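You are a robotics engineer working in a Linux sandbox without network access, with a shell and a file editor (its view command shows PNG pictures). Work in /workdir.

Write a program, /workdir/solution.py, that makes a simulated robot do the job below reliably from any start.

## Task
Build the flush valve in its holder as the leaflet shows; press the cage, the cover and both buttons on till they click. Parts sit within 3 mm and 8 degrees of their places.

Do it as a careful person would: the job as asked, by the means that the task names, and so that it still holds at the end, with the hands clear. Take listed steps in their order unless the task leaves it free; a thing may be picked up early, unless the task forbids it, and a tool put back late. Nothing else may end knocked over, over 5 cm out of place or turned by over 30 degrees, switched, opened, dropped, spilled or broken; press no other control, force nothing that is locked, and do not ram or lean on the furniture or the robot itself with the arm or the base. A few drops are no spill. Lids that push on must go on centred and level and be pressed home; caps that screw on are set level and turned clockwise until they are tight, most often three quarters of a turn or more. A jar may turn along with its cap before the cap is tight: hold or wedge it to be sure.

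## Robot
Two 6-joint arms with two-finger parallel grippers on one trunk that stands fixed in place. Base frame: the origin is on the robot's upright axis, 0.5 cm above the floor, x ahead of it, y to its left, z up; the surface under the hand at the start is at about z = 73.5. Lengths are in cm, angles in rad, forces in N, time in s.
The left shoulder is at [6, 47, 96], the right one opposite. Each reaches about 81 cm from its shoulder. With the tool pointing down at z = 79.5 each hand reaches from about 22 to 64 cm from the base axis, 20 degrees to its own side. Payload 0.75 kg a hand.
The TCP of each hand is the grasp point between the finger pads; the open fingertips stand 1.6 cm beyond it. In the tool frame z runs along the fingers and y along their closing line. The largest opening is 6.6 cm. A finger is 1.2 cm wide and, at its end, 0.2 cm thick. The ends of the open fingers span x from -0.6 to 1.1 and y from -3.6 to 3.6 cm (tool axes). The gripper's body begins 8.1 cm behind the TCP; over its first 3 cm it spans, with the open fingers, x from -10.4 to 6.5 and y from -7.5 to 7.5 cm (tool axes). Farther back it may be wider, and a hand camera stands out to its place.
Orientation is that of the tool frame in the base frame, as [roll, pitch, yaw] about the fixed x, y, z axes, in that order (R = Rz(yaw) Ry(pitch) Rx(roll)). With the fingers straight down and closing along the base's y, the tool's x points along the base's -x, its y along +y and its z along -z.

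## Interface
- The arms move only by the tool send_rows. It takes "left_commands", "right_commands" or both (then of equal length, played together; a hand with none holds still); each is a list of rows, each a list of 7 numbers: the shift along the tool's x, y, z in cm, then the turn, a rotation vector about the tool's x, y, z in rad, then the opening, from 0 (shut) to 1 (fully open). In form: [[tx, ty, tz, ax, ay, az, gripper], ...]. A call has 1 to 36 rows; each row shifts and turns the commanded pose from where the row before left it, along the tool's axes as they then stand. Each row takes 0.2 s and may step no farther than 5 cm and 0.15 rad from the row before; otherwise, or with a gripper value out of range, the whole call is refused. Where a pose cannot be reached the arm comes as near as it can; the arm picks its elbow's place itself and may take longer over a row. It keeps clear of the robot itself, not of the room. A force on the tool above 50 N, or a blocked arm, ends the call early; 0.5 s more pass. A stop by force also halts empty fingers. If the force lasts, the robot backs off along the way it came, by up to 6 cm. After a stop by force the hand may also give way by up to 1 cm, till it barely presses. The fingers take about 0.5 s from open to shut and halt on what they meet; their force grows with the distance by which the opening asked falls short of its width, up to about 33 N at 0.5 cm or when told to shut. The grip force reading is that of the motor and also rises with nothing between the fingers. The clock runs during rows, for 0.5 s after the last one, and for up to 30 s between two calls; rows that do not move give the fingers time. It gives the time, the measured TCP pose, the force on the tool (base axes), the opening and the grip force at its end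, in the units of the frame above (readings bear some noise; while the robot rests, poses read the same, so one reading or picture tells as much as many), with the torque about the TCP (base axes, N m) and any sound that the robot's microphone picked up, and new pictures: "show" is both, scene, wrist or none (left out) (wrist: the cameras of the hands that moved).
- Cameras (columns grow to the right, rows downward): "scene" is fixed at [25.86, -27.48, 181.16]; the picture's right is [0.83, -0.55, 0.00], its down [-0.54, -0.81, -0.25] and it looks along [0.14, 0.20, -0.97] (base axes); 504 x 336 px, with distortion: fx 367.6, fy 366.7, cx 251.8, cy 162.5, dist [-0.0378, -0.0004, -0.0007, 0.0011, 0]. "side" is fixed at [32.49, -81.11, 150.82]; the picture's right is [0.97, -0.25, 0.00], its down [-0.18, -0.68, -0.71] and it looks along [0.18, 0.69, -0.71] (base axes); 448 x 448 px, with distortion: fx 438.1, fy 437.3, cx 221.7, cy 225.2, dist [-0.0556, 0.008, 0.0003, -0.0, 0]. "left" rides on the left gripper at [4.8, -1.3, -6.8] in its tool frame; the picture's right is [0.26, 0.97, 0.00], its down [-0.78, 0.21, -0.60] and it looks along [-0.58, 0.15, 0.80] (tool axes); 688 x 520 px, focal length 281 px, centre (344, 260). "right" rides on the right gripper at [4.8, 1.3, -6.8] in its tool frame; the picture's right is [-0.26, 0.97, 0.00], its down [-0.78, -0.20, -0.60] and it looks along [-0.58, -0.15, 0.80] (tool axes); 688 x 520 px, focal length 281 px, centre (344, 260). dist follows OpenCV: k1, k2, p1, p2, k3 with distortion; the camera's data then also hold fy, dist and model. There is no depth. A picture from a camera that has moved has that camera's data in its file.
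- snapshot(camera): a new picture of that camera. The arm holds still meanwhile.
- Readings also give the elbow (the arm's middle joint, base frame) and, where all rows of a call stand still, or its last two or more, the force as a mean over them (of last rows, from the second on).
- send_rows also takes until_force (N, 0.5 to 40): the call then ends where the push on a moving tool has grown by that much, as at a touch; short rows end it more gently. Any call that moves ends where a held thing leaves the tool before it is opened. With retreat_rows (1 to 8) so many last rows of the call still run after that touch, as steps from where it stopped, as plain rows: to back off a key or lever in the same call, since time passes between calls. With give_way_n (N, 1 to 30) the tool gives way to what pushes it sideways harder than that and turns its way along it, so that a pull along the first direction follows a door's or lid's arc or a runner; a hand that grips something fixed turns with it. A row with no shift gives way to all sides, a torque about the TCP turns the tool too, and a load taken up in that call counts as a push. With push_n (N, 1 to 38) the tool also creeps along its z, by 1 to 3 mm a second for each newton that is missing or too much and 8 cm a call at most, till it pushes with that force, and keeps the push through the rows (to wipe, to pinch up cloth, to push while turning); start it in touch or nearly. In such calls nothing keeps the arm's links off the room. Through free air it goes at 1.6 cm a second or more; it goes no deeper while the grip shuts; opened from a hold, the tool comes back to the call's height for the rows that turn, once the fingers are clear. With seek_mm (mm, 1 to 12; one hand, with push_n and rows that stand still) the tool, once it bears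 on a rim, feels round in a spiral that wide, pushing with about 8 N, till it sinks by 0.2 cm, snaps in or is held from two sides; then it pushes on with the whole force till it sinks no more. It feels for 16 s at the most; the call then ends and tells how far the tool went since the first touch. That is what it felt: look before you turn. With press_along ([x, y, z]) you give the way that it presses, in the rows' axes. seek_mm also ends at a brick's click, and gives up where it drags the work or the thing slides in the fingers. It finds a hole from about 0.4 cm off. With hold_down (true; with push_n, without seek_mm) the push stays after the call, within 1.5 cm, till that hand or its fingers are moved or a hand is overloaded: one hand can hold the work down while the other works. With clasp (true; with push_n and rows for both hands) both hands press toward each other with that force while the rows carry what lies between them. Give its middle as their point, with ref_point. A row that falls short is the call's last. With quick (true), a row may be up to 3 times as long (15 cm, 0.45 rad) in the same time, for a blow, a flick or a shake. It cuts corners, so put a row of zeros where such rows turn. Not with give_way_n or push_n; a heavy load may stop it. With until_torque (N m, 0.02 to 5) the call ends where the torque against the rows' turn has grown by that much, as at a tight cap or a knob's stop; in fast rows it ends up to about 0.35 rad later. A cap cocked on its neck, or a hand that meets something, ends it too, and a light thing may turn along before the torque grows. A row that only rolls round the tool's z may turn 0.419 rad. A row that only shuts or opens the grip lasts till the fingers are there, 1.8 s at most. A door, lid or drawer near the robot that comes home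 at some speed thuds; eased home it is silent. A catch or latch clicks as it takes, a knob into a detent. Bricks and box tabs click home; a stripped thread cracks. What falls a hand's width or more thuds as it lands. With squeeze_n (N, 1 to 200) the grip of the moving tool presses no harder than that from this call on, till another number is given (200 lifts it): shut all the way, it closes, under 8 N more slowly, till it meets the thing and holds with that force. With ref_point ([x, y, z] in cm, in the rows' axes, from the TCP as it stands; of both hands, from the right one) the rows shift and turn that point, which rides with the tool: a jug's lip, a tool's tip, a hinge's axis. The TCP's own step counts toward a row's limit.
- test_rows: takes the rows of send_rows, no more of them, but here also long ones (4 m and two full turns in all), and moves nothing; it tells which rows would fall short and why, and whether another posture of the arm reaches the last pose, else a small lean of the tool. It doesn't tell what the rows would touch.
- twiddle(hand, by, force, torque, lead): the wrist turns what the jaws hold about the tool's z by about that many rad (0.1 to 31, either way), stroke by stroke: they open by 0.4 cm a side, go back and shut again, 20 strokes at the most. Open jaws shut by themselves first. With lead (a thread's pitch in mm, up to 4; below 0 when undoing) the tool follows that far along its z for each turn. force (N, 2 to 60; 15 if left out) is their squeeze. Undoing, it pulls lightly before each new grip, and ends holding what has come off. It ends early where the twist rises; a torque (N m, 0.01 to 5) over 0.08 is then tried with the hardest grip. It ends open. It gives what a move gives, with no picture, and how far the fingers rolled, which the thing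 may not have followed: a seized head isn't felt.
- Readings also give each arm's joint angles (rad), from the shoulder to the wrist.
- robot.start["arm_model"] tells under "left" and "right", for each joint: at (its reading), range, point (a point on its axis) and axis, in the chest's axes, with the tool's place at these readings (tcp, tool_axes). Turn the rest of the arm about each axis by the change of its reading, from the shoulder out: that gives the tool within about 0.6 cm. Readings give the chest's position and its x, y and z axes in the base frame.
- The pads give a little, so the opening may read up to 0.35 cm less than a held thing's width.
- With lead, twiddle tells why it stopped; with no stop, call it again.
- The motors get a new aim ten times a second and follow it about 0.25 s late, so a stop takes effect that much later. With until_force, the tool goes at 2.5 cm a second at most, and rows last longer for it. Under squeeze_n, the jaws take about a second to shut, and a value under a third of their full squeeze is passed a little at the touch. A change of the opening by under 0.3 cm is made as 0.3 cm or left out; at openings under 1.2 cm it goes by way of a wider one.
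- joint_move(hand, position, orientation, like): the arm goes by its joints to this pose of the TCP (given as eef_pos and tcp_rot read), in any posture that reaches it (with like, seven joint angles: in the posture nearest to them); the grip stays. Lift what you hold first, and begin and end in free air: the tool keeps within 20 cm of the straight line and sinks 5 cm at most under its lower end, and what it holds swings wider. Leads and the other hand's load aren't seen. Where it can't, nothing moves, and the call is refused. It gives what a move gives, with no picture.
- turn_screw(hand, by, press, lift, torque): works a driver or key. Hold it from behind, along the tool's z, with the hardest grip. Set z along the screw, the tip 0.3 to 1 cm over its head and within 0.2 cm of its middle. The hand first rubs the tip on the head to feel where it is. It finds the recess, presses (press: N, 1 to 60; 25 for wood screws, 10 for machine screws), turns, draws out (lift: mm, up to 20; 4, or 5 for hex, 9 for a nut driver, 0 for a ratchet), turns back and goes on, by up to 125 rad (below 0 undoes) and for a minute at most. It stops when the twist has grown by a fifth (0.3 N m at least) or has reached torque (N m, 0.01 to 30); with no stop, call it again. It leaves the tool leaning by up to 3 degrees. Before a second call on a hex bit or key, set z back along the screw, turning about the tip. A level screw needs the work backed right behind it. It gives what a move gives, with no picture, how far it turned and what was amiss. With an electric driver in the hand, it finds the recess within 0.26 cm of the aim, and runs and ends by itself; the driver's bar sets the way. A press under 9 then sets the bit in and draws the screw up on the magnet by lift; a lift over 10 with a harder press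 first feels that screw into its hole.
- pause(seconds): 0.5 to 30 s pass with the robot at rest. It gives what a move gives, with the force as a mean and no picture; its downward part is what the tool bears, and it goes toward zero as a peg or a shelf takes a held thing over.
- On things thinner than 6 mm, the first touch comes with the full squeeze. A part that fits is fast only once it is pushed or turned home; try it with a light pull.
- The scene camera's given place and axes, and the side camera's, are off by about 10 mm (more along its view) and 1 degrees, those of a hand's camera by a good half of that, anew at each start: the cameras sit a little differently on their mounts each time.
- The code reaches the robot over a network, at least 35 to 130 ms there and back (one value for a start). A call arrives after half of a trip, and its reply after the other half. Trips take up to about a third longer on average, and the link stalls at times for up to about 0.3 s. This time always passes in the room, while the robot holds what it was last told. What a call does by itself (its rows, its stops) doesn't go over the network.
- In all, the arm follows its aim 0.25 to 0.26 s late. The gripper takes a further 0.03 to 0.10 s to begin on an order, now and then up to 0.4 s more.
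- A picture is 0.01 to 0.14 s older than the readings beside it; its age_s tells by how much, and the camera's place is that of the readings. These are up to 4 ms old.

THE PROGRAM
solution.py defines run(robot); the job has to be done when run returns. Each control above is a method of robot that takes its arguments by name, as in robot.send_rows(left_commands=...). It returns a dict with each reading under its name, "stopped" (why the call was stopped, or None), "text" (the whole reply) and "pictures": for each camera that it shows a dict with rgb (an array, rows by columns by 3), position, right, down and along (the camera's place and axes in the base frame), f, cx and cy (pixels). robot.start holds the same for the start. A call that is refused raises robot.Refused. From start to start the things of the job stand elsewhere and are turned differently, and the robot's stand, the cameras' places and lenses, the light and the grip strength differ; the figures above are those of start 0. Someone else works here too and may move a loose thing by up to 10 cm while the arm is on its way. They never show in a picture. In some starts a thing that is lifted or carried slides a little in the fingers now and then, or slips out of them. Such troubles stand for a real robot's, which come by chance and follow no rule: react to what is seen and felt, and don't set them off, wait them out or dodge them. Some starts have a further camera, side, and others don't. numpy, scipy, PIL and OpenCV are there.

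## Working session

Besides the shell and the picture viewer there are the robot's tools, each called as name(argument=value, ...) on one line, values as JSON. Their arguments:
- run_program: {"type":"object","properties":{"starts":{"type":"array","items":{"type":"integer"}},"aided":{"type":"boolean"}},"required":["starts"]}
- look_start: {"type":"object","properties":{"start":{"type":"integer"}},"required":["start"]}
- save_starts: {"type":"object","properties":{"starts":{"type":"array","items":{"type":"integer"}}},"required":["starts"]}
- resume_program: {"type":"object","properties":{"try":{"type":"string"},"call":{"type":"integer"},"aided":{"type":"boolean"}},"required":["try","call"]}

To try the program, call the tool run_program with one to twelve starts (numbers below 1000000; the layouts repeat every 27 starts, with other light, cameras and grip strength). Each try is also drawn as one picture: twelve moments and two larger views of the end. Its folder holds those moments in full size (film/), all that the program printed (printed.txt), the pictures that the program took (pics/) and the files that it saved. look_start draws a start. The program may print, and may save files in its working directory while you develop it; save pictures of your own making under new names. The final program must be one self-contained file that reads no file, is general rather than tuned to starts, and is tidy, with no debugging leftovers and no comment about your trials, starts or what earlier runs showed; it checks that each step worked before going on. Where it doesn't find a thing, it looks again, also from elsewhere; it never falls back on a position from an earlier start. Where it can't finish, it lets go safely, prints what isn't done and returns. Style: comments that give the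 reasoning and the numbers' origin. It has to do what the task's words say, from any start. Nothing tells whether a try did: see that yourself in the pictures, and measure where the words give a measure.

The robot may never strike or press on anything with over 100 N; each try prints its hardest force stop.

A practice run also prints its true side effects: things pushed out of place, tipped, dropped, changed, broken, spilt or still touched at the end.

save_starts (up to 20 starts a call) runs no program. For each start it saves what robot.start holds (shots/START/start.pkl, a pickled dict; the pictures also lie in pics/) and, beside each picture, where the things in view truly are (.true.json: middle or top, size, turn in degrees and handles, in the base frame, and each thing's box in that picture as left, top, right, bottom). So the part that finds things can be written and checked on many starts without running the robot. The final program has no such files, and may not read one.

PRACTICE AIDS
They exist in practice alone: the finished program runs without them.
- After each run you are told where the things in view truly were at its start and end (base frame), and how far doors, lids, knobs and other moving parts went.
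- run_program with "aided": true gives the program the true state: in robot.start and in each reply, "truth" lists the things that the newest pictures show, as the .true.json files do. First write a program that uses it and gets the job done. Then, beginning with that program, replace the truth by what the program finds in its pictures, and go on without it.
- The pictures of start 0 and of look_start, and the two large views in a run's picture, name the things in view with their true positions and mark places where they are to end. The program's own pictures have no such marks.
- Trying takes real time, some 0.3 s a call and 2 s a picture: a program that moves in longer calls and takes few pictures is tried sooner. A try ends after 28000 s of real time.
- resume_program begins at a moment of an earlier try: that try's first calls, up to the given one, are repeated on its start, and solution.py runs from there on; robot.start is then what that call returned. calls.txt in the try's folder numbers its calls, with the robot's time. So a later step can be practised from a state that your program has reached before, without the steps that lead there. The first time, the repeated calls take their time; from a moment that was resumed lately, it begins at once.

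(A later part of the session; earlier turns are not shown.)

View /workdir/runs/027_start197/film.png

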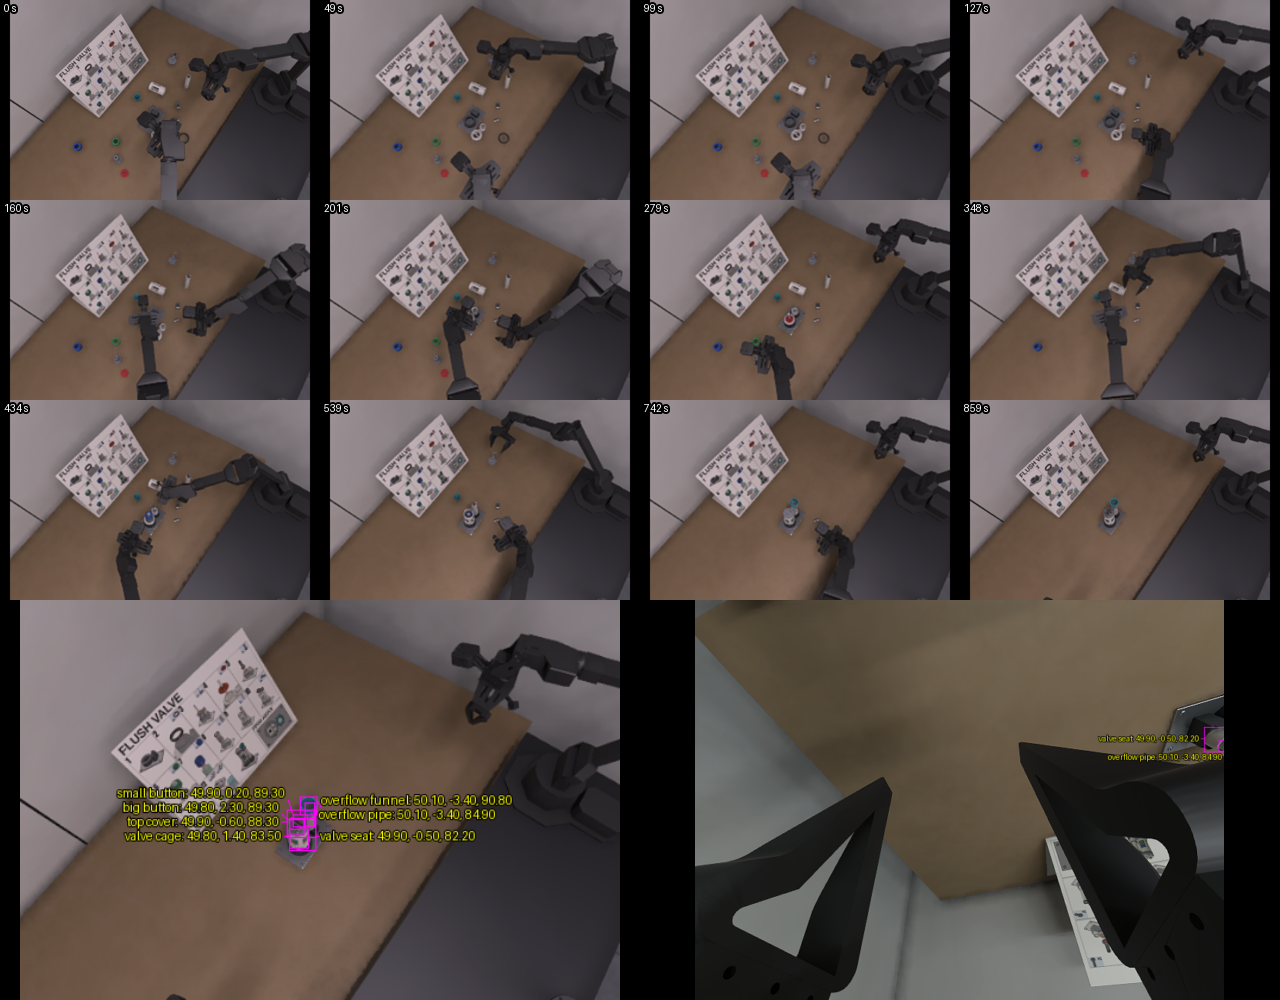

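```bash
cd /workdir && cat src/a_math.py src/b_shape.py src/e_parts.py
```

```text
import collections
import contextlib
import functools
import itertools

import cv2
import numpy as np
from scipy.spatial import ConvexHull, KDTree
from scipy.spatial.transform import Rotation

# ---------------------------------------------------------------------------
# Frames. A pose is a 4 x 4 matrix; lengths are in cm and angles in rad.
# Most helpers also take stacks of their arguments.
# ---------------------------------------------------------------------------
DEG = np.pi / 180
UP = np.array([0.0, 0.0, 1.0])


def rot(axis, angle):
    i, j = (axis + 1) % 3, (axis + 2) % 3
    R = np.zeros(np.shape(angle) + (3, 3))
    R[..., axis, axis] = 1
    R[..., i, i] = R[..., j, j] = np.cos(angle)
    R[..., j, i] = np.sin(angle)
    R[..., i, j] = -R[..., j, i]
    return R


rot_x, rot_y, rot_z = (functools.partial(rot, axis) for axis in range(3))


def turn(rotvec):
    return cv2.Rodrigues(np.array(rotvec, float))[0]


def rotvec_of(R):
    return Rotation.from_matrix(R).as_rotvec()


def swing(a, b):
    """The shortest turn that takes direction a to direction b."""
    axis = np.cross(a, b) + (1e-9, 0, 0)
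    return turn(unit(axis) * np.arctan2(np.linalg.norm(axis), np.dot(a, b)))


def frame(p=(0, 0, 0), R=np.eye(3)):
    T = np.zeros(np.broadcast_shapes(np.shape(p)[:-1], np.shape(R)[:-2]) + (4, 4))
    T[..., :3, :3], T[..., :3, 3], T[..., 3, 3] = R, p, 1
    return T


def inverse(T):
    R = T[..., :3, :3].swapaxes(-1, -2)
    return frame(-(R @ T[..., :3, 3:])[..., 0], R)


def apply(T, points):
    return np.asarray(points, float) @ T[:3, :3].T + T[:3, 3]


def about(point, R):
    """The motion that turns by R round a point."""
    return frame(point - R @ point, R)


def nudge(six):
    """The small motion given by a shift and a rotation vector."""
    return frame(six[:3], turn(six[3:6]))


def offset(A, B):
    """Shift and rotation vector from pose A to pose B, in A's axes."""
    D = inverse(A) @ B
    return np.r_[D[:3, 3], rotvec_of(D[:3, :3])]


def adjoint(T):
    """Rewrites a nudge of the frame T as a nudge of the frame that T is given in."""
    A = np.zeros((6, 6))
    A[:3, :3] = A[3:, 3:] = T[:3, :3]
    x, y, z = T[:3, 3]
    A[:3, 3:] = np.array([[0, -z, y], [z, 0, -x], [-y, x, 0]]) @ T[:3, :3]
    return A


def spread(shift, angle):
    """The covariance of a nudge, from standard deviations (one, or one for each axis)."""
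    return np.diag(np.r_[np.ones(3) * shift, np.ones(3) * angle] ** 2)


def raised(T, height):
    return frame(np.multiply.outer(height, UP)) @ T


def length(v):
    return np.linalg.norm(v, axis=-1)


def unit(v):
    return v / (length(v)[..., None] + 1e-15)


def wrap(a, period=2 * np.pi):
    return (a + period / 2) % period - period / 2


def yaw_of(T):
    return np.arctan2(T[1, 0], T[0, 0])


def tilt_of(T):
    return np.arccos(np.clip(T[..., 2, 2], -1, 1))
def note(*a): print(*[np.round(x, 2) if isinstance(x, (float, np.floating, np.ndarray)) else x for x in a])  #DEV
from a_math import *  #DEV


# ---------------------------------------------------------------------------
# Solids: turned profiles and blocks, with their edges and a ray test.
# ---------------------------------------------------------------------------
BLOCK_FACES = [(0, 3, 2, 1), (4, 5, 6, 7), (0, 1, 5, 4), (1, 2, 6, 5), (2, 3, 7, 6), (3, 0, 4, 7)]
BLOCK_EDGES = [(*sorted(set(f) & set(g)), i, j)
               for (i, f), (j, g) in itertools.combinations(enumerate(BLOCK_FACES), 2)
               if set(f) & set(g)]


def block(xs, ys, zs, top_xs=None, top_ys=None, yaw=0.0):
    """The eight corners of a box whose top may differ from its foot."""
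    corners = [(x[i], y[j], z) for x, y, z in ((xs, ys, zs[0]), (top_xs or xs, top_ys or ys, zs[1]))
               for i, j in ((0, 0), (1, 0), (1, 1), (0, 1))]
    return np.array(corners) @ rot_z(yaw).T


def ring(inner, outer, bottom, top, chamfer=0.0):
    """The profile of a tube; a chamfer breaks all four of its edges."""
    if not chamfer:
        return [(inner, bottom), (outer, bottom), (outer, top), (inner, top)]
    c = chamfer
    return [(inner + c, bottom), (outer - c, bottom), (outer, bottom + c), (outer, top - c),
            (outer - c, top), (inner + c, top), (inner, top - c), (inner, bottom + c)]


class Shape:
    """A union of turned profiles and convex blocks.

    A profile is (x of its upright axis, corners (r, z) counter-clockwise).
    """

    def __init__(self, colour, profiles=(), blocks=(), spacing=0.25, shiny=False):
        self.colour = np.log(np.array(colour, float))
        self.shiny = shiny
        self.spacing = spacing
        creases, walls, segments, planes = [], [], [], []
        for x0, corners in profiles:
            a = np.array(corners, float)
            b = np.roll(a, -1, 0)
            normal = unit(np.c_[b[:, 1] - a[:, 1], a[:, 0] - b[:, 0]])
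            for k, (r, z) in enumerate(a):
                if r > 0 or b[k, 0] > 0:
                    segments.append((x0, r, z, *b[k], *normal[k]))
                    count = int(abs(b[k, 1] - z) / spacing + 0.37)
                    walls += [(x0, *(a[k] + (b[k] - a[k]) * (i + 0.5) / count), *normal[k])
                              for i in range(count)]
                if r > 0:
                    count = max(12, int(2 * np.pi * r / spacing))
                    angle = (np.arange(count) + 0.5 * k) * 2 * np.pi / count
                    out = np.c_[np.cos(angle), np.sin(angle), 0 * angle]
                    creases.append(np.stack(
                        [out * r + (x0, 0, z), np.cross(UP, out)]
                        + [out * n[0] + UP * n[1] for n in (normal[k - 1], normal[k])], 1))
        for v in blocks:
            normal = unit(np.array([np.cross(v[c] - v[a], v[d] - v[b]) for a, b, c, d in BLOCK_FACES]))
            middle = v[np.array(BLOCK_FACES)].mean(1)
            normal *= np.sign(np.sum(normal * (middle - v.mean(0)), 1))[:, None]
            planes.append(np.c_[normal, np.sum(normal * middle, 1)])
            for a, b, i, j in BLOCK_EDGES:
                count = int(length(v[b] - v[a]) / spacing + 0.37)
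                rows = np.tile([v[a], unit(v[b] - v[a]), normal[i], normal[j]], (count, 1, 1))
                rows[:, 0] += np.outer((np.arange(count) + 0.5) / max(count, 1), v[b] - v[a])
                creases.append(rows)
        # Each crease sample holds its point, its direction and both faces' normals.
        self.creases = np.concatenate(creases)
        self.walls = np.array(walls).reshape(-1, 5)
        self.segments = np.array(segments).reshape(-1, 7)
        self.planes = np.array(planes).reshape(-1, 6, 4)
        self.corners = np.array(blocks).reshape(-1, 3)
        self.points = self.creases[:, 0]
        self.middle = (self.points.min(0) + self.points.max(0)) / 2
        self.radius = length(self.points - self.middle).max() + spacing
        self.height = self.points[:, 2].max()

    def skin(self):
        """Points on the edges, the turned walls and the blocks' faces, for keeping clear of the solid."""
        x0, r, z = self.walls.T[:3, :, None]
        angle = np.arange(24) * 15 * DEG
        walls = np.stack([x0 + r * np.cos(angle), r * np.sin(angle), z + 0 * angle], -1)
        faces = [np.linspace(*np.linspace((a, d), (b, c), int(length(b - a) / 1.5) + 2, axis=1),
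                             int(length(d - a) / 1.5) + 2)[1:-1, 1:-1]
                 for a, b, c, d in self.corners.reshape(-1, 8, 3)[:, BLOCK_FACES].reshape(-1, 4, 3)]
        points = np.concatenate([p.reshape(-1, 3) for p in (self.points, walls, *faces)])
        # Of the points in each 7 mm cube, the outermost is kept.
        points = points[np.argsort(-length(points - self.middle))]
        return points[np.unique(np.round(points / 0.7), axis=0, return_index=True)[1]]

    def distance(self, poses, points):
        """For each pose of this solid's blocks, the least distance of the points (below 0: inside).

        The farthest face plane of a block stands for the distance, which errs on the safe side.
        """
        points = np.c_[points, np.ones(len(points))].T.astype(np.float32)
        planes = self.planes.transpose(1, 0, 2).reshape(-1, 4) * (1, 1, 1, -1)
        return np.array([(moved @ points).reshape(6, -1).max(0).min(initial=99)
                         for moved in (planes @ inverse(poses)).astype(np.float32)])

    def edges(self, eye):
        """Points, directions and outward normals of creases and outlines, and which face the eye."""
        point, along, n1, n2 = self.creases.transpose(1, 0, 2)
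        front1, front2 = (np.sum(n * (eye - point), 1) > 0 for n in (n1, n2))
        found = [(point, along, n1 * front1[:, None] + n2 * front2[:, None], front1 | front2)]
        # A turned wall's outline lies where its normal is square to the line of sight.
        x0, r, z, nr, nz = self.walls.T
        cosine = (r - nz / nr * (eye[2] - z)) / (np.hypot(eye[0] - x0, eye[1]) + 1e-9)
        for side in (-1, 1):
            angle = np.arctan2(eye[1], eye[0] - x0) + side * np.arccos(np.clip(cosine, -1, 1))
            c, s = np.cos(angle), np.sin(angle)
            found.append((np.c_[x0 + r * c, r * s, z], np.c_[-nz * c, -nz * s, nr],
                          np.c_[nr * c, nr * s, nz], (np.abs(cosine) < 0.98) & (nr > 0)))
        return [np.concatenate(column) for column in zip(*found)]

    def cast(self, eye, rays):
        """How far along each ray (in its own lengths) it meets the solid, and the normal there."""
        reach, normal = np.full(len(rays), np.inf), np.zeros((len(rays), 3))
        to_middle = self.middle - eye
        near = np.flatnonzero(to_middle @ to_middle - np.maximum(unit(rays) @ to_middle, 0) ** 2
                              < self.radius ** 2)
        for cast, faces in ((self._cast_turned, self.segments), (self._cast_blocks, self.planes)):
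            if len(near) and len(faces):
                with np.errstate(divide="ignore", invalid="ignore"):
                    t, n = cast(eye, rays[near])
                closer = t < reach[near]
                reach[near[closer]], normal[near[closer]] = t[closer], n[closer]
        return reach, normal

    def _cast_turned(self, eye, rays):
        dx, dy, dz = np.ascontiguousarray(rays.T)
        flat = dx * dx + dy * dy
        best, which = np.full(len(rays), np.inf), np.zeros(len(rays), int)
        for k, (x0, r0, z0, r1, z1, nr, nz) in enumerate(self.segments):
            ex, ey, ez = eye[0] - x0, eye[1], eye[2]
            b, c = ex * dx + ey * dy, ex * ex + ey * ey
            if abs(nr) < 1e-6:
                if nz * (ez - z0) <= 0:
                    continue
                t = (z0 - ez) / dz
                square = (flat * t + 2 * b) * t + c
                within = (square - r0 * r0) * (square - r1 * r1) <= 0
            else:
                slope = (r1 - r0) / (z1 - z0)
                r_eye = r0 + slope * (ez - z0)
                a, b = flat - (slope * dz) ** 2, b - r_eye * slope * dz
                # Of the cone's two roots, the one where the ray enters the material.
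                t = (-b - np.sign(nr) * np.sqrt(b * b - a * (c - r_eye * r_eye))) / a
                z = ez + t * dz
                within = (z - z0) * (z - z1) <= 0
            hit = within & (t > 0) & (t < best)
            best[hit], which[hit] = t[hit], k
        x0, nr, nz = self.segments[which][:, [0, 5, 6]].T
        out = unit(np.c_[eye[0] - x0 + best * dx, eye[1] + best * dy])
        return best, np.c_[out * nr[:, None], nz]

    def _cast_blocks(self, eye, rays):
        best, normal = np.full(len(rays), np.inf), np.zeros((len(rays), 3))
        for planes in self.planes:
            slope = planes[:, :3] @ rays.T
            t = (planes[:, 3] - planes[:, :3] @ eye)[:, None] / slope
            entries = np.where(slope < 0, t, -np.inf)
            entry = entries.max(0)
            hit = (entry > 0) & (entry < np.where(slope >= 0, t, np.inf).min(0)) & (entry < best)
            best[hit], normal[hit] = entry[hit], planes[entries[:, hit].argmax(0), :3]
        return best, normal
from d_robot import *  #DEV


# ---------------------------------------------------------------------------
# The kit. The proportions were measured in close-up pictures; its actual size
# is one common scale that the program measures anew. Each part's frame has z
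# along the valve's axis, from the part's foot, and x toward the overflow pipe.
# ---------------------------------------------------------------------------
WHITE, GREY, CHROME = (190, 190, 182), (115, 115, 122), (120, 120, 115)
PIPE_X = 5.15
LUGS = (-0.94, 1.29)


def button(half_width, dot):
    """A box with a bevelled top. The dot on it and the pocket below stand proud, so that their edges count."""
    xs, ys = np.outer((half_width, 1.66), (-1, 1))
    bevel = np.array([0.07, -0.07])
    return Shape(CHROME, [(0, ring(0, dot, 1.3, 1.43))],
                 [block(xs, ys, (0, 1.29)), block(xs, ys, (1.29, 1.39), tuple(xs + bevel), tuple(ys + bevel)),
                  block((-0.46, 0.46), (-0.93, 0.93), (-0.001, 0.1))], spacing=0.15, shiny=True)


SHAPES = {
    "holder": Shape(
        (60, 60, 64), [(0, [(2.23, 0.6), (3.43, 0.6), (3.43, 3.65), (3.15, 3.65), (3.15, 3.33), (2.23, 3.33)])],
        [block((-5.61, 9.58), (-4.62, 4.62), (0, 0.6)), block((3.93, 6.47), (-2.15, 2.15), (0.6, 4.31))]
        + [block((4.3, 6.1), (1.72, 2.17), (4.31, 5.21), top_ys=(2.08, 2.17)) * (1, side, 1) for side in (1, -1)],
        spacing=0.35, shiny=True),
    "gasket": Shape((28, 28, 28), [(0, ring(2.23, 2.97, 0, 0.8))]),
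    "seat": Shape(
        WHITE,
        [(0, [(1.79, 0), (2.08, 0), (2.08, 2.19), (2.97, 2.19), (2.97, 2.59), (2.16, 2.59), (2.16, 3.06),
              (2.01, 3.23), (1.79, 3.23)]),
         (0, [(0, 2.61), (0.39, 2.61), (0.39, 11.45), (0.2, 11.67), (0, 11.67)]),
         (PIPE_X, [(0, 2.24), (1.68, 2.24), (1.68, 4.67), (1.33, 4.67), (1.33, 2.65), (0, 2.65)])],
        [block((2.74, 3.75), (-0.96, 0.96), (2.17, 3.27)), block((-0.1, 0.1), (-1.8, 1.8), (1.81, 2.61))]),
    "seal": Shape((150, 40, 35), [(0, [(0.45, 0), (2.07, 0), (2.07, 0.27), (0.88, 0.27), (0.88, 1.11),
                                       (0.78, 1.21), (0.45, 1.21)])]),
    "tube": Shape(GREY, [(0, [(0.95, 0), (1.98, 0), (1.98, 1.09), (1.08, 1.09), (1.08, 7.12), (0.94, 7.26),
                              (0.45, 7.26), (0.45, 1.0), (0.95, 1.0)])]),
    "green float": Shape((45, 120, 60), [(0, ring(1.14, 2.08, 0, 1.98, 0.13))]),
    "blue float": Shape((45, 85, 165), [(0, ring(1.14, 2.08, 0, 2.74, 0.13))]),
    "cage": Shape(
        WHITE, [(0, ring(2.23, 2.58, 0, 1.37)), (0, ring(2.23, 2.58, 6.14, 9.06))],
        [block((2.21, 2.50), (-0.60, 0.60), (1.27, 6.23), yaw=yaw * DEG) for yaw in (45, 135, 225, 315)]),
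    "pipe": Shape(WHITE, [(0, ring(1.08, 1.28, 0, 12.08))]),
    "cover": Shape(
        GREY,
        [(0, [(0, 0), (2.16, 0), (2.16, 0.69), (2.65, 0.69), (2.65, 1.47), (2.56, 1.59), (0, 1.59)]),
         (PIPE_X, ring(1.37, 1.72, 0.81, 1.59))],
        [block((2.30, 3.73), (-0.88, 0.88), (0.81, 1.56))]
        + [block((x - 0.31, x + 0.31), (-0.79, 0.79), (1.59, 2.28), (x - 0.20, x + 0.20), (-0.79, 0.79)) for x in LUGS]),
    "funnel": Shape((35, 135, 130), [(0, [(1.40, 0), (1.56, 0), (1.56, 1.44), (2.07, 2.75), (1.81, 2.75),
                                          (1.29, 1.40), (1.08, 1.40), (1.08, 1.18), (1.40, 1.18)])]),
    "big button": button(1.15, 0.64),
    "small button": button(0.71, 0.34),
}

# Grips are tried from all these sides of a part and at all these tilts to its axis.
AZIMUTHS, TILTS = np.meshgrid(np.arange(0, 360, 10) * DEG, np.arange(-180, 180, 5) * DEG, indexing="ij")
# Fingers that are to press on a part's top are first lined up this high over it.
HOVER = 0.35


class Part:
    """What the leaflet and the part's shape say about handling it.

    host, place: the part that locates it, and where its origin lies in that part's frame.
    entries: heights above its place at which it meets a lead-in, from the top down.
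    guide: the part that it meets first, if that one may stand a little off its host's axis.
    grips: heights and half widths at which the pads take it from its head's side and from its foot's.
    half_length: a box's half width along y.
    wall: how far from its axis it is taken, if it is too soft to be taken across.
    fit: whether it is "loose", "tight" or "clicks"; bite: how deep in a lead-in it is sure to be in.
    top: the x and z at which it can be pressed from above, and half the fingers' gap for that.
    folds: how many times it looks the same in a turn (0: round); reversible: also upside down.
    """

    def __init__(self, name, host, place, entries, *grips, folds=0, reversible=False, fit="loose",
                 bite=0.45, wall=0.0, half_length=0.0, guide=None, rubber=False, top=None):
        self.name, self.shape, self.host, self.entries = name, SHAPES[name], host, entries
        self.place = np.array([place[0], 0.0, place[1]])
        heights, half_widths = (np.where(np.abs(TILTS) < 92 * DEG, *ends) for ends in zip(grips[0], grips[-1]))
        self.grip_points, self.boxy = np.multiply.outer(heights, UP), half_length > 0
        # Every second tilt takes the wall on the other side.
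        self.aside = np.outer((-1) ** np.arange(TILTS.shape[1]), (0, wall, 0))
        across_box = np.round(half_widths * np.abs(np.sin(AZIMUTHS)) + half_length * np.abs(np.cos(AZIMUTHS)), 2)
        self.half_widths = across_box if self.boxy else half_widths
        self.askew = self.boxy * np.round(np.abs(wrap(AZIMUTHS, 90 * DEG)), 2)
        self.folds, self.reversible, self.rubber, self.top = folds, reversible, rubber, top
        self.tight, self.clicks, self.bite = fit != "loose", fit == "clicks", bite
        # Lightly held rubber is pushed by the fingers' lowest corners, and cocks unless these lie on
        # its axis (at 45 degrees). Best of all, at 80 degrees, the fingers' edges lie flat on it.
        self.cocking = (rubber and self.tight) * ~np.isclose(TILTS, 80 * DEG) * (1.5 + 4 * np.abs(TILTS - 45 * DEG))
        # The point that has to meet the guide's axis.
        self.guide, self.nose = guide, np.array([PIPE_X * (guide == "pipe"), 0, 0])
        self.spins = np.linspace(0, 2 * np.pi, folds or 24, endpoint=False)
        # A mostly round part matches a picture fairly well at any of these turns from the true one.
        self.false_spins = frame(R=rot_z(np.arange(15, 360 // folds if folds and not self.boxy else 0, 15) * DEG))
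        self.carrier = "holder" if host == "holder" else "seat"

    def turned_like(self, T, other):
        """The pose T, turned as near to another as leaves the part looking the same."""
        yaw = yaw_of(inverse(T) @ other)
        return T @ frame(R=rot_z(yaw - (wrap(yaw, 2 * np.pi / self.folds) if self.folds else 0)))

    def from_above(self):
        """A twin whose grips are ways to press it: with the tips on a solid top, with level edges across a ring."""
        x, z, half_gap = self.top
        twin = Part(self.name, self.host, self.place[::2], self.entries, (z + HOVER, half_gap))
        twin.grip_points[..., 0] = x
        point, tilts = (EDGE, [80]) if half_gap else (TIP, range(5, 50))
        twin.aside, twin.cocking = PAD - point, np.where(np.isin(np.round(TILTS / DEG), tilts), 0, np.inf)
        return twin

    def rests(self):
        """The turns that lay it on each face it can rest on, upright first; its axis leans toward x."""
        points = self.shape.points - self.shape.skin.mean(0)
        faces = ConvexHull(points).equations
        downs = [-UP]
        for face in faces[np.argsort(-faces[:, 3])] if self.host else ():
            down = face[:3] * (1, 1, -1 if self.reversible and face[2] > 0 else 1)
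            # It rests on a face of its hull if tipping it a little, whichever way, doesn't lower its middle.
            tipped = rot_z(np.arange(12) * 30 * DEG) @ rot_y(10 * DEG)[2] @ swing(UP, face[:3]).T
            stable = np.all((points @ tipped.T).max(0) > -face[3] - 0.02)
            alike = rot_z(np.linspace(0, 2 * np.pi, (self.folds or 36) + 1)) @ down
            if stable and np.max(alike @ np.transpose(downs)) < np.cos(20 * DEG):
                downs.append(down)
        turns = [swing(down, -UP) for down in downs]
        return [R if abs(R[2, 2]) > 0.999 else rot_z(-np.arctan2(R[1, 2], R[0, 2])) @ R for R in turns]

    def attitudes(self, step):
        """For each face that it can rest on, its turns at every step of yaw that makes it look different."""
        for rest in self.rests:
            folds = (self.folds or 360) if abs(rest[2, 2]) > 0.999 else 1 + self.reversible
            yield rot_z(np.arange(0, 2 * np.pi / folds - 1e-6, step)) @ rest

    def resting(self, R, spot, scale):
        """Its pose when it lies on the table turned by R, with its middle over a spot."""
        middle = R @ self.shape.middle * scale
        return frame((*(spot[:2] - middle[:2]), -scale * np.min(self.shape.points @ R[2])), R)


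# In the leaflet's order.
PARTS = {part.name: part for part in (
    Part("holder", None, (0, 0), (), (0, 0), folds=1),
    Part("gasket", "holder", (0, 3.5), (0.3,), (0.95, 0.4), reversible=True, wall=2.57, rubber=True),
    Part("seat", "holder", (0, 2.19), (2.15, 1.15), (7.0, 0.39), (0.9, 2.08), folds=1, guide="gasket"),
    Part("seal", "seat", (0, 3.27), (8.4,), (1.23, 0.88), (0.1, 2.07), fit="tight", bite=0.15, rubber=True),
    Part("tube", "seat", (0, 3.68), (7.05,), (5.0, 1.08), (0.55, 1.98)),
    Part("green float", "tube", (0, 1.12), (6.15,), (1.3, 2.08), reversible=True),
    Part("blue float", "tube", (0, 3.11), (4.15,), (1.8, 2.08), reversible=True),
    Part("cage", "seat", (0, 2.61), (6.9, 0.7), (7.7, 2.57), (0.7, 2.57), folds=4, fit="clicks",
         guide="blue float", top=(0, 9.06, 1.98)),
    Part("pipe", "seat", (PIPE_X, 2.6), (2.07,), (7.5, 1.28), reversible=True, fit="tight", top=(0, 12.08, 0.83)),
    Part("cover", "cage", (0, 8.39), (2.87, 0.67), (1.4, 2.65), (1.0, 2.65), folds=1, fit="clicks",
         guide="pipe", top=(np.mean(LUGS), 1.59, 0)),
    Part("funnel", "pipe", (0, 10.92), (1.16,), (2.6, 2.08), (0.6, 1.56)),
    Part("big button", "cover", (LUGS[0], 1.58), (0.68,), (1.0, 1.15), (0.45, 1.15), folds=2, fit="clicks",
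         half_length=1.66, top=(0, 1.4, 0)),
    Part("small button", "cover", (LUGS[1], 1.58), (0.68,), (1.0, 0.71), (0.45, 0.71), folds=2, fit="clicks",
         half_length=1.66, top=(0, 1.4, 0)))}
```

```bash
cd /workdir && cat src/c_view.py src/f_world.py src/j_scout.py
```

```text
from b_shape import *  #DEV


# ---------------------------------------------------------------------------
# Pictures, and the edges that a solid should show in them.
# ---------------------------------------------------------------------------
# Brightness and two colour differences, from red, green and blue.
OPPONENT = np.array([[1 / 3, 1 / 3, 1 / 3], [0.5, -0.5, 0.0], [0.29, 0.29, -0.58]], np.float32)
# The kind of colour that lies behind an outline; only the sense of the step to it is used.
BACKDROP = (120, 102, 86)


class Picture:
    """One picture with its lens and its gradients."""

    def __init__(self, data):
        self.rgb = np.ascontiguousarray(data["rgb"])
        self.f, self.centre = data["f"], np.array([data["cx"], data["cy"]])
        if "dist" in data:
            lens = np.array([[self.f, 0, data["cx"]], [0, data["fy"], data["cy"]], [0, 0, 1]])
            ideal = lens.copy()
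            ideal[1, 1] = self.f
            self.rgb = cv2.undistort(self.rgb, lens, np.array(data["dist"], float), None, ideal)
        self.size = np.array(self.rgb.shape[1::-1])
        self.given = frame(data["position"], Rotation.from_matrix(
            np.array([data["right"], data["down"], data["along"]]).T).as_matrix())
        image = cv2.GaussianBlur(self.rgb.astype(np.float32) @ OPPONENT.T, (0, 0), 0.7)
        self.gradients = [cv2.Scharr(image, -1, *axis, scale=1 / 32) for axis in ((1, 0), (0, 1))]
        # Most of a picture is plain, so the median gradient measures its grain.
        self.grain = 0.5 + 2.5 * float(np.median(np.abs(self.gradients[0][::3, ::3, 0])))

    def project(self, points):
        return points[..., :2] / np.maximum(points[..., 2:], 1e-3) * self.f + self.centre

    def rays(self, pixels):
        return np.c_[(pixels - self.centre) / self.f, np.ones(len(pixels))]

    def holds(self, pixels, border=3):
        return np.all((pixels > border) & (pixels < self.size - 1 - border), axis=-1)

    def strength(self, edges, pixels):
        """How strongly each expected edge shows at each of its trial pixels (edges x trials x 2)."""
        pixels = pixels.astype(np.float32)
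        normal = edges.normal.astype(np.float32)
        step = sum(cv2.remap(g, pixels, None, cv2.INTER_LINEAR) * normal[:, k, None, None]
                   for k, g in enumerate(self.gradients))
        signed = np.einsum("ijk,ik->ij", step, edges.contrast)
        return np.maximum(signed, -signed * edges.either_way[:, None])


def first_hit(solids, rays):
    """Casts rays from a camera at solids (shape, pose in the camera, scale)."""
    reach, which = np.full(len(rays), np.inf), np.full(len(rays), -1)
    normal = np.zeros((len(rays), 3))
    for k, (shape, T, scale) in enumerate(solids):
        t, n = shape.cast(inverse(T)[:3, 3] / scale, rays @ T[:3, :3] / scale)
        closer = t < reach
        reach[closer], which[closer], normal[closer] = t[closer], k, n[closer] @ T[:3, :3].T
    return reach, which, normal


class Edges:
    """The edge samples of one solid that a camera can see, with the contrast to expect."""

    def __init__(self, picture, solid, solids, up, most=400):
        shape, T, scale = solid
        local, along, out, keep = shape.edges(inverse(T)[:3, 3] / scale)
        point = apply(T, local * scale)
        keep &= (point[:, 2] > 1.5) & picture.holds(picture.project(point))
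        index = np.flatnonzero(keep)
        index = index[np.linspace(0, len(index) - 1, min(len(index), 2 * most)).astype(int)]
        # A sample lifted 0.2 mm off its edge is in view if nothing lies before it.
        lifted = apply(T, (local[index] + 0.02 * out[index]) * scale)
        index = index[first_hit(solids, lifted)[0] > 0.998]
        point = point[index]
        pixel = picture.project(point)
        run = (picture.project(point + 0.01 * along[index] @ T[:3, :3].T) - pixel) / 0.01
        normal = unit(run)[:, ::-1] * (1, -1)
        # The faces 1.5 px to either side tell the colour step. Light comes from above:
        # upright walls are about 0.4 darker in log brightness than level faces.
        colours = np.array([s[0].colour for s in solids] + [np.log(BACKDROP)])
        shiny = np.array([s[0].shiny for s in solids] + [False])
        reach, which, face = (a.reshape(2, len(index), *a.shape[1:]) for a in first_hit(
            solids, picture.rays(np.r_[pixel + 1.5 * normal, pixel - 1.5 * normal])))
        shade = np.where(which < 0, 0, 0.4 * (face @ up - 1))
        colour = (colours[which] + shade[..., None]) @ OPPONENT.T
        step = colour[0] - colour[1]
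        tinted = length(step[:, 1:]) > 0.3
        either_way = ~tinted & ((np.abs(step[:, 0]) < 0.3) | shiny[which].any(0))
        step[:, 0] = np.where(either_way, np.copysign(0.4, step[:, 0]), step[:, 0] * np.where(tinted, 0.4, 1))
        # Creases inside one smooth face (where two pieces of the model meet) don't show.
        with np.errstate(invalid="ignore"):
            seen = ((which[0] != which[1]) | (np.sum(face[0] * face[1], 1) < 0.9)
                    | (np.abs(reach[0] - reach[1]) > 0.5) | shape.shiny)
        self.index, self.local, self.pixel = index[seen], local[index[seen]], pixel[seen]
        self.normal = normal[seen]
        self.contrast = unit(step[seen]).astype(np.float32)
        self.either_way = either_way[seen].astype(np.float32)
        # Samples closer together than 3 px see the same pixels and share their say.
        self.weight = np.minimum(1, length(run[seen]) * shape.spacing / 3)

    def match(self, picture, pixel, span):
        """For each sample, the way along its normal to the likeliest edge, and how clear that is."""
        steps = np.arange(-int(span) - 2, int(span) + 3)
        strength = picture.strength(self, pixel[:, None] + steps[:, None] * self.normal[:, None])
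        before, here, after = strength[:, :-2], strength[:, 1:-1], strength[:, 2:]
        peak = (here >= before) & (here > after) & (here > 0)
        way = steps[1:-1] + np.where(peak, (after - before) / (2 * (2 * here - before - after) + 1e-9), 0)
        merit = np.where(peak, np.sqrt(np.abs(here)), 0) * np.exp(-(way / span) ** 2)
        best = np.arange(len(pixel)), merit.argmax(1)
        return way[best], peak[best] * here[best] ** 2 / (here[best] ** 2 + picture.grain ** 2)

    def shift_scores(self, picture, span, stride=1.5):
        """The share of the edges found when all are shifted alike, over a square of shifts."""
        steps = np.arange(-int(span / stride), int(span / stride) + 1) * stride
        shifts = np.stack(np.meshgrid(steps, steps), -1).reshape(-1, 2)
        strength = np.maximum(picture.strength(self, self.pixel[:, None] + shifts), 0)
        score = self.weight @ (strength / (strength + 2 * picture.grain)) / self.weight.sum()
        return shifts, score


def pixel_motion(picture, T, local):
    """How the pixels of a solid's points move with a nudge of its pose (points x 2 x 6)."""
    point = apply(T, local)
    lens = np.zeros((len(point), 2, 3))
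    lens[:, 0, 0] = lens[:, 1, 1] = 1
    lens[:, :, 2] = -point[:, :2] / point[:, 2:]
    shift = (lens * (picture.f / point[:, 2, None, None])) @ T[:3, :3]
    return np.concatenate([shift, np.cross(local[:, None], shift)], 2)


class Fit:
    """Lays a solid's edges on those in a picture.

    The seven unknowns are a nudge of its pose and a change of its scale; prior is their
    covariance. amount tells how much edge is in view, support which share of it was found.
    """

    def __init__(self, picture, solid, others, up, prior, step=np.zeros(7)):
        self.picture, self.solid, self.others, self.up = picture, solid, others, up
        self.step, self.support, self.surprise = step, 0.0, 0.0
        if not self._trace():
            return
        # Shadows and blur shift an outline by some 0.3 px, and fatten or thin it
        # by as much, which looks like a change of scale.
        shift = 0.3 * length(solid[1][:3, 3]) / picture.f
        self.slack = np.diag(np.r_[[shift] * 3, [0.3 * DEG] * 3, 0.002 + 0.3 / self.edges.pixel.std(0).sum()] ** 2)
        prior = prior + self.slack
        stiffness = np.linalg.inv(prior)
        span = self._shift(prior)
        rounds = 4 + int(3 * np.log(span / 2))
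        for k, span in enumerate(np.maximum(span * 0.72 ** np.arange(rounds), 2)):
            if k % 3 == 1 and not self._trace():
                return
            pixel, motion = self._pixels()
            way, clear = self.edges.match(picture, pixel, span)
            J = np.einsum("ij,ijk->ik", self.edges.normal, motion)
            # A match is trusted to a third of the span that was searched, strays less.
            weight = clear * self.edges.weight / ((span / 3) ** 2 + way ** 2)
            self.information = J.T @ (J * weight[:, None])
            self.step = self.step + np.linalg.solve(self.information + stiffness,
                                                    J.T @ (weight * way) - stiffness @ self.step)
        say = self.edges.weight * (1 - 0.5 * self.edges.either_way)
        self.found = np.sqrt(clear) * np.exp(-(way / 1.3) ** 2)
        self.support = say @ self.found / say.sum()
        self.pull = stiffness @ self.step
        self.surprise = np.sqrt(self.step @ self.pull)

    @property
    def placed(self):
        shape, T, scale = self.solid
        return shape, T @ nudge(self.step), scale + self.step[6]

    @property
    def merit(self):
        return self.support - 0.004 * self.surprise ** 2

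    def _trace(self):
        self.edges = Edges(self.picture, self.placed, [self.placed] + self.others, self.up)
        self.amount = self.edges.weight.sum()
        return self.amount > 12

    def _pixels(self):
        _, T, scale = self.placed
        local = self.edges.local
        motion = pixel_motion(self.picture, T, local * scale)
        return (self.picture.project(apply(T, local * scale)),
                np.concatenate([motion, motion[..., :3] @ local[..., None]], 2))

    def _shift(self, prior):
        """Slides the whole outline to where it fits best; gives the span that is left to search."""
        motion = self._pixels()[1]
        mean = motion.mean(0)
        doubt = mean @ prior @ mean.T + np.eye(2)
        span = min(3 * np.sqrt(doubt.diagonal().max()), 45)
        if span > 4:
            shifts, score = self.edges.shift_scores(self.picture, span)
            score -= 0.005 * np.sum(shifts @ np.linalg.inv(doubt) * shifts, 1)
            gain = prior @ mean.T @ np.linalg.inv(doubt)
            self.step = self.step + gain @ shifts[score.argmax()]
            prior = prior - gain @ mean @ prior
        J = np.einsum("ij,ijk->ik", self.edges.normal, motion)
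        return np.clip(2.5 * np.sqrt(np.mean(np.sum(J @ prior * J, 1))), 2.5, 50)
from e_parts import *  #DEV


# ---------------------------------------------------------------------------
# What is believed about the room: one Kalman filter over the arms' errors, the
# cameras' mounts, the kit's scale and every part's pose. Its frame is the base
# frame lowered onto the table top.
# ---------------------------------------------------------------------------
# What is left of a tool's error once its arm's constant errors are known.
PLAY = spread(0.05, 0.15 * DEG)


class World:
    """Named poses, each given in its parent's frame, and named numbers, with one covariance."""

    def __init__(self):
        self.value, self.parent, self.slot, self.prior = {}, dict.fromkeys(PARTS), {}, {}
        self.joints, self.gap = {}, {}
        self.missing, self.trust = set(PARTS), dict.fromkeys(PARTS, 1.0)
        # A click that is heard is put down to the part in work.
        self.in_work, self.clicked, self.handled = None, set(), set()
        self.cov = np.zeros((0, 0))
        self.put("scale", np.ones(1), np.eye(1) * 0.04 ** 2)
        # The description puts the table at about 73.5, give or take a centimetre or so.
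        self.put("robot", frame(-73.5 * UP), spread((0, 0, 1.2), 0))
        for side, shoulder in SHOULDER.items():
            self.put(side + " shoulder", shoulder, spread((0.4, 0.3, 0.15), 0.3 * DEG), "robot")
            self.put(side + " offsets", np.zeros(6), spread(0.5 * DEG, 3 * DEG))
            self.put(side, frame(), PLAY, side + " shoulder")

    @property
    def scale(self):
        return self.value["scale"][0]

    @property
    def things(self):
        return [name for name in PARTS if name in self.value]

    def loose(self, name):
        return name != "holder" and self.parent[name] is None

    def footing(self, part, T, shift, angle):
        """The doubt about a part on the table: it may be shifted, turned or rolled, but it touches.

        One that fell near the holder may also lie on its plate, 6 mm higher, or lean on it.
        """
        perched = part.name in self.handled and SHAPES["holder"].distance(
            self.pose("holder")[None], apply(T, part.shape.skin))[0] < 0.5
        lift, lean = (0.4, 10 * DEG) if perched else (0.02, 0.004)
        A = adjoint(inverse(T) @ frame(apply(T, part.shape.middle)))
        rolls = part.folds in (0, 4)
        return A @ spread((shift, shift, lift), (lean, lean, angle)) @ A.T + spread(0, UP * angle * rolls)

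    def put(self, name, value, cov, parent=None):
        """Sets an unknown afresh, forgetting what was known of it."""
        if name not in self.slot:
            self.slot[name] = slice(len(self.cov), len(self.cov) + len(cov))
            self.cov = np.pad(self.cov, (0, len(cov)))
        self.value[name], self.parent[name], self.prior[name] = value, parent, cov
        self.loosen(name, cov, keep=0)

    def loosen(self, name, cov, keep=1.0):
        slot = self.slot[name]
        self.cov[slot] *= keep
        self.cov[:, slot] *= keep
        self.cov[slot, slot] += cov

    def start_over(self):
        """Keeps all values, but is only twice as sure of each as when it was first set."""
        for name, cov in self.prior.items():
            self.loosen(name, cov / 4, keep=0)

    def read_arm(self, side, q, gap):
        """Takes new readings; the play is a new one once the joints have turned by some 15 degrees."""
        keep = np.exp(-length(q - self.joints.get(side, q)) / 0.25)
        self.value[side] = nudge(keep * offset(frame(), self.value[side]))
        self.loosen(side, (1 - keep ** 2) * PLAY, keep)
        self.joints[side], self.gap[side] = q, gap

    def locate(self, name):
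        """A frame's pose, and how it is nudged by a change of each unknown."""
        if name is None:
            return frame(), np.zeros((6, len(self.cov)))
        T, J = self.locate(self.parent[name])
        if name in SHOULDER:
            q = self.joints[name] + self.value[name + " offsets"]
            T, J = T @ tool_at(q), adjoint(inverse(tool_at(q))) @ J
            J[:, self.slot[name + " offsets"]] += jacobian(q)
        J = adjoint(inverse(self.value[name])) @ J
        J[:, self.slot[name]] += np.eye(6)
        return T @ self.value[name], J

    def pose(self, name):
        return self.locate(name)[0]

    def hand_over(self, name, parent):
        """Lets a thing ride on another parent from now on, where it is."""
        (T, J), (P, K) = self.locate(name), self.locate(parent)
        self.value[name], self.parent[name] = inverse(P) @ T, parent
        change = np.eye(len(self.cov))
        change[self.slot[name]] = J - adjoint(inverse(T) @ P) @ K
        self.cov = change @ self.cov @ change.T

    def relabel(self, name, motion):
        """Swaps a part's frame for another in which the part looks the same."""
        self.value[name] = self.value[name] @ motion
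        slot, A = self.slot[name], adjoint(inverse(motion))
        self.cov[slot] = A @ self.cov[slot]
        self.cov[:, slot] = self.cov[:, slot] @ A.T

    def seen_from(self, camera, name):
        """A thing's pose in a camera, and how a Fit's seven unknowns depend on those of the filter."""
        (T, J), (C, K) = self.locate(name), self.locate(camera)
        J = np.r_[J - adjoint(inverse(T) @ C) @ K, np.zeros((1, len(self.cov)))]
        J[6, self.slot["scale"]] = name not in SHOULDER
        return inverse(C) @ T, J

    def learn(self, J, fit):
        reach = self.cov @ J.T
        change = reach @ fit.pull
        self.cov -= reach @ np.linalg.solve(np.eye(7) + fit.information @ (J @ reach + fit.slack),
                                            fit.information) @ reach.T
        self.cov = (self.cov + self.cov.T) / 2
        # The filter is linear: correcting an arm by an angle leaves errors of about its square, 40 cm out.
        bend = sum(np.sum(change[self.slot[side + " offsets"]] ** 2) for side in SHOULDER)
        for name, value in self.value.items():
            step = change[self.slot[name]]
            self.value[name] = value @ nudge(step) if value.ndim == 2 else value + step
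            if value.ndim == 2 and self.parent[name] in (None, "robot"):
                self.loosen(name, spread(40 * bend, bend))

    def tool_at(self, side, q):
        """Where the tool truly is when the joints read q."""
        return self.pose(side + " shoulder") @ tool_at(q + self.value[side + " offsets"]) @ self.value[side]

    def joints_for(self, side, T):
        """What the joints read when the tool truly is at T."""
        T = inverse(self.pose(side + " shoulder")) @ T @ inverse(self.value[side])
        return joints_for(T) - self.value[side + " offsets"]

    def solids(self):
        """Everything that can hide something, by name: shape, pose and scale."""
        found = {name: (SHAPES[name], self.pose(name), self.scale) for name in self.things}
        for side, q in self.joints.items():
            fingers, rest, _ = hand_shapes(self.gap[side])
            links = self.pose(side + " shoulder") @ np.array(joint_frames(q))
            found.update({side: (fingers, self.pose(side), 1), side + " hand": (rest, self.pose(side), 1),
                          side + " upper arm": (LINK, links[1], 1), side + " forearm": (LINK, links[2], 1)})
        return found
from i_arm import *  #DEV


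# ---------------------------------------------------------------------------
# Finding the parts with the hands' cameras.
# ---------------------------------------------------------------------------
# Tool places 30 cm over the table (x, and y to the arm's own side) with the azimuth toward
# the middle and the tilt, in degrees. The first four cover what an arm can reach, and
# differ enough in posture to tell its joints' errors apart.
LOOKOUTS = ((33, 17, 48, 25), (36, 38, -8, 14), (48, 16, 15, 15), (25, 24, 5, 0),
            (50, 40, 75, 20), (27, 46, 5, -8), (26, 8, 75, 0), (53, 44, -5, 15))


class Scout:
    def __init__(self, world, planner, arms):
        self.world, self.planner, self.arms = world, planner, arms

    def lookouts(self, rows):
        for x, y, azimuth, tilt in rows:
            for side, arm in self.arms.items():
                outward = np.sign(SHOULDER[side][1, 3])
                yield arm, frame((x, outward * y, 30), leaning(-outward * azimuth * DEG, tilt * DEG))

    def survey(self, start):
        """Finds the parts and, from how they shift between the views, the errors of arms and cameras."""
        world = self.world
        sights = [Sight(world, Picture(start["pictures"][side]), side) for side in SHOULDER]
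        for sight in sights:
            sight.read(search=True, fingers=True)
        for arm, T in self.lookouts(LOOKOUTS[:4]):
            # The fingers show how the camera is mounted, best at more than one opening.
            arm.opening = 0.4 if len(sights) < 4 else 1.0
            with contextlib.suppress(Setback):
                arm.move_to(T)
            sights.append(arm.look(search=True, fingers=True))
        # The first pictures were read with arms that were some degrees off, so all are read again;
        # first those with half-open fingers, whose outline is the hardest to mistake.
        for search in (True, False):
            world.start_over()
            for sight in sights[2:] + sights[:2]:
                sight.again().read(search, fingers=True)
        self.planner.table = [world.pose(name)[:2, 3] for name in world.things + list(SHOULDER)]

    def closer(self, point, distance=28):
        """Views of a spot on the table from each arm that can give one, the nearer arm first."""
        for side in sorted(SHOULDER, key=lambda s: length(SHOULDER[s][:3, 3] - point)):
            T = self.planner.vantage(side, point * (1, 1, 0), BESIDE_FINGERS, (distance, distance + 6), (10, 0, 20, 30))
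            if T is not None:
                yield self.arms[side], T

    def viewpoints(self, names, riddles):
        """Round where the parts last were, then over the whole table, then at what was left unexplained most often.

        Each view comes with whether it is a close one.
        """
        world = self.world
        for name in names & set(world.things):
            yield from zip(self.closer(world.pose(name)[:3, 3]), itertools.repeat(True))
        yield from zip(self.lookouts(LOOKOUTS[::-1]), itertools.repeat(False))
        known = [apply(world.pose(name), SHAPES[name].middle) for name in set(world.things) - world.missing]
        spots = np.reshape([spot for spot in riddles if all(length((spot - p)[:2]) > 2 for p in known)], (-1, 3))
        for _ in range(6):
            if len(spots):
                near = length(spots[:, None] - spots) < 5
                near = near[near.sum(1).argmax()]
                yield from zip(self.closer(spots[near].mean(0)), itertools.repeat(True))
                spots = spots[~near]

    def find(self, names):
        """Looks from one place after another until none of these parts is missing; tells whether so."""
        riddles = []
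        for (arm, T), close in self.viewpoints(names & self.world.missing, riddles):
            if not names & self.world.missing:
                break
            with contextlib.suppress(Setback):
                arm.opening = 1.0
                arm.move_to(T)
                sight = arm.look(search=True)
                if close:
                    sight.search(close)
                riddles += sight.riddles
        return not names & self.world.missing
```

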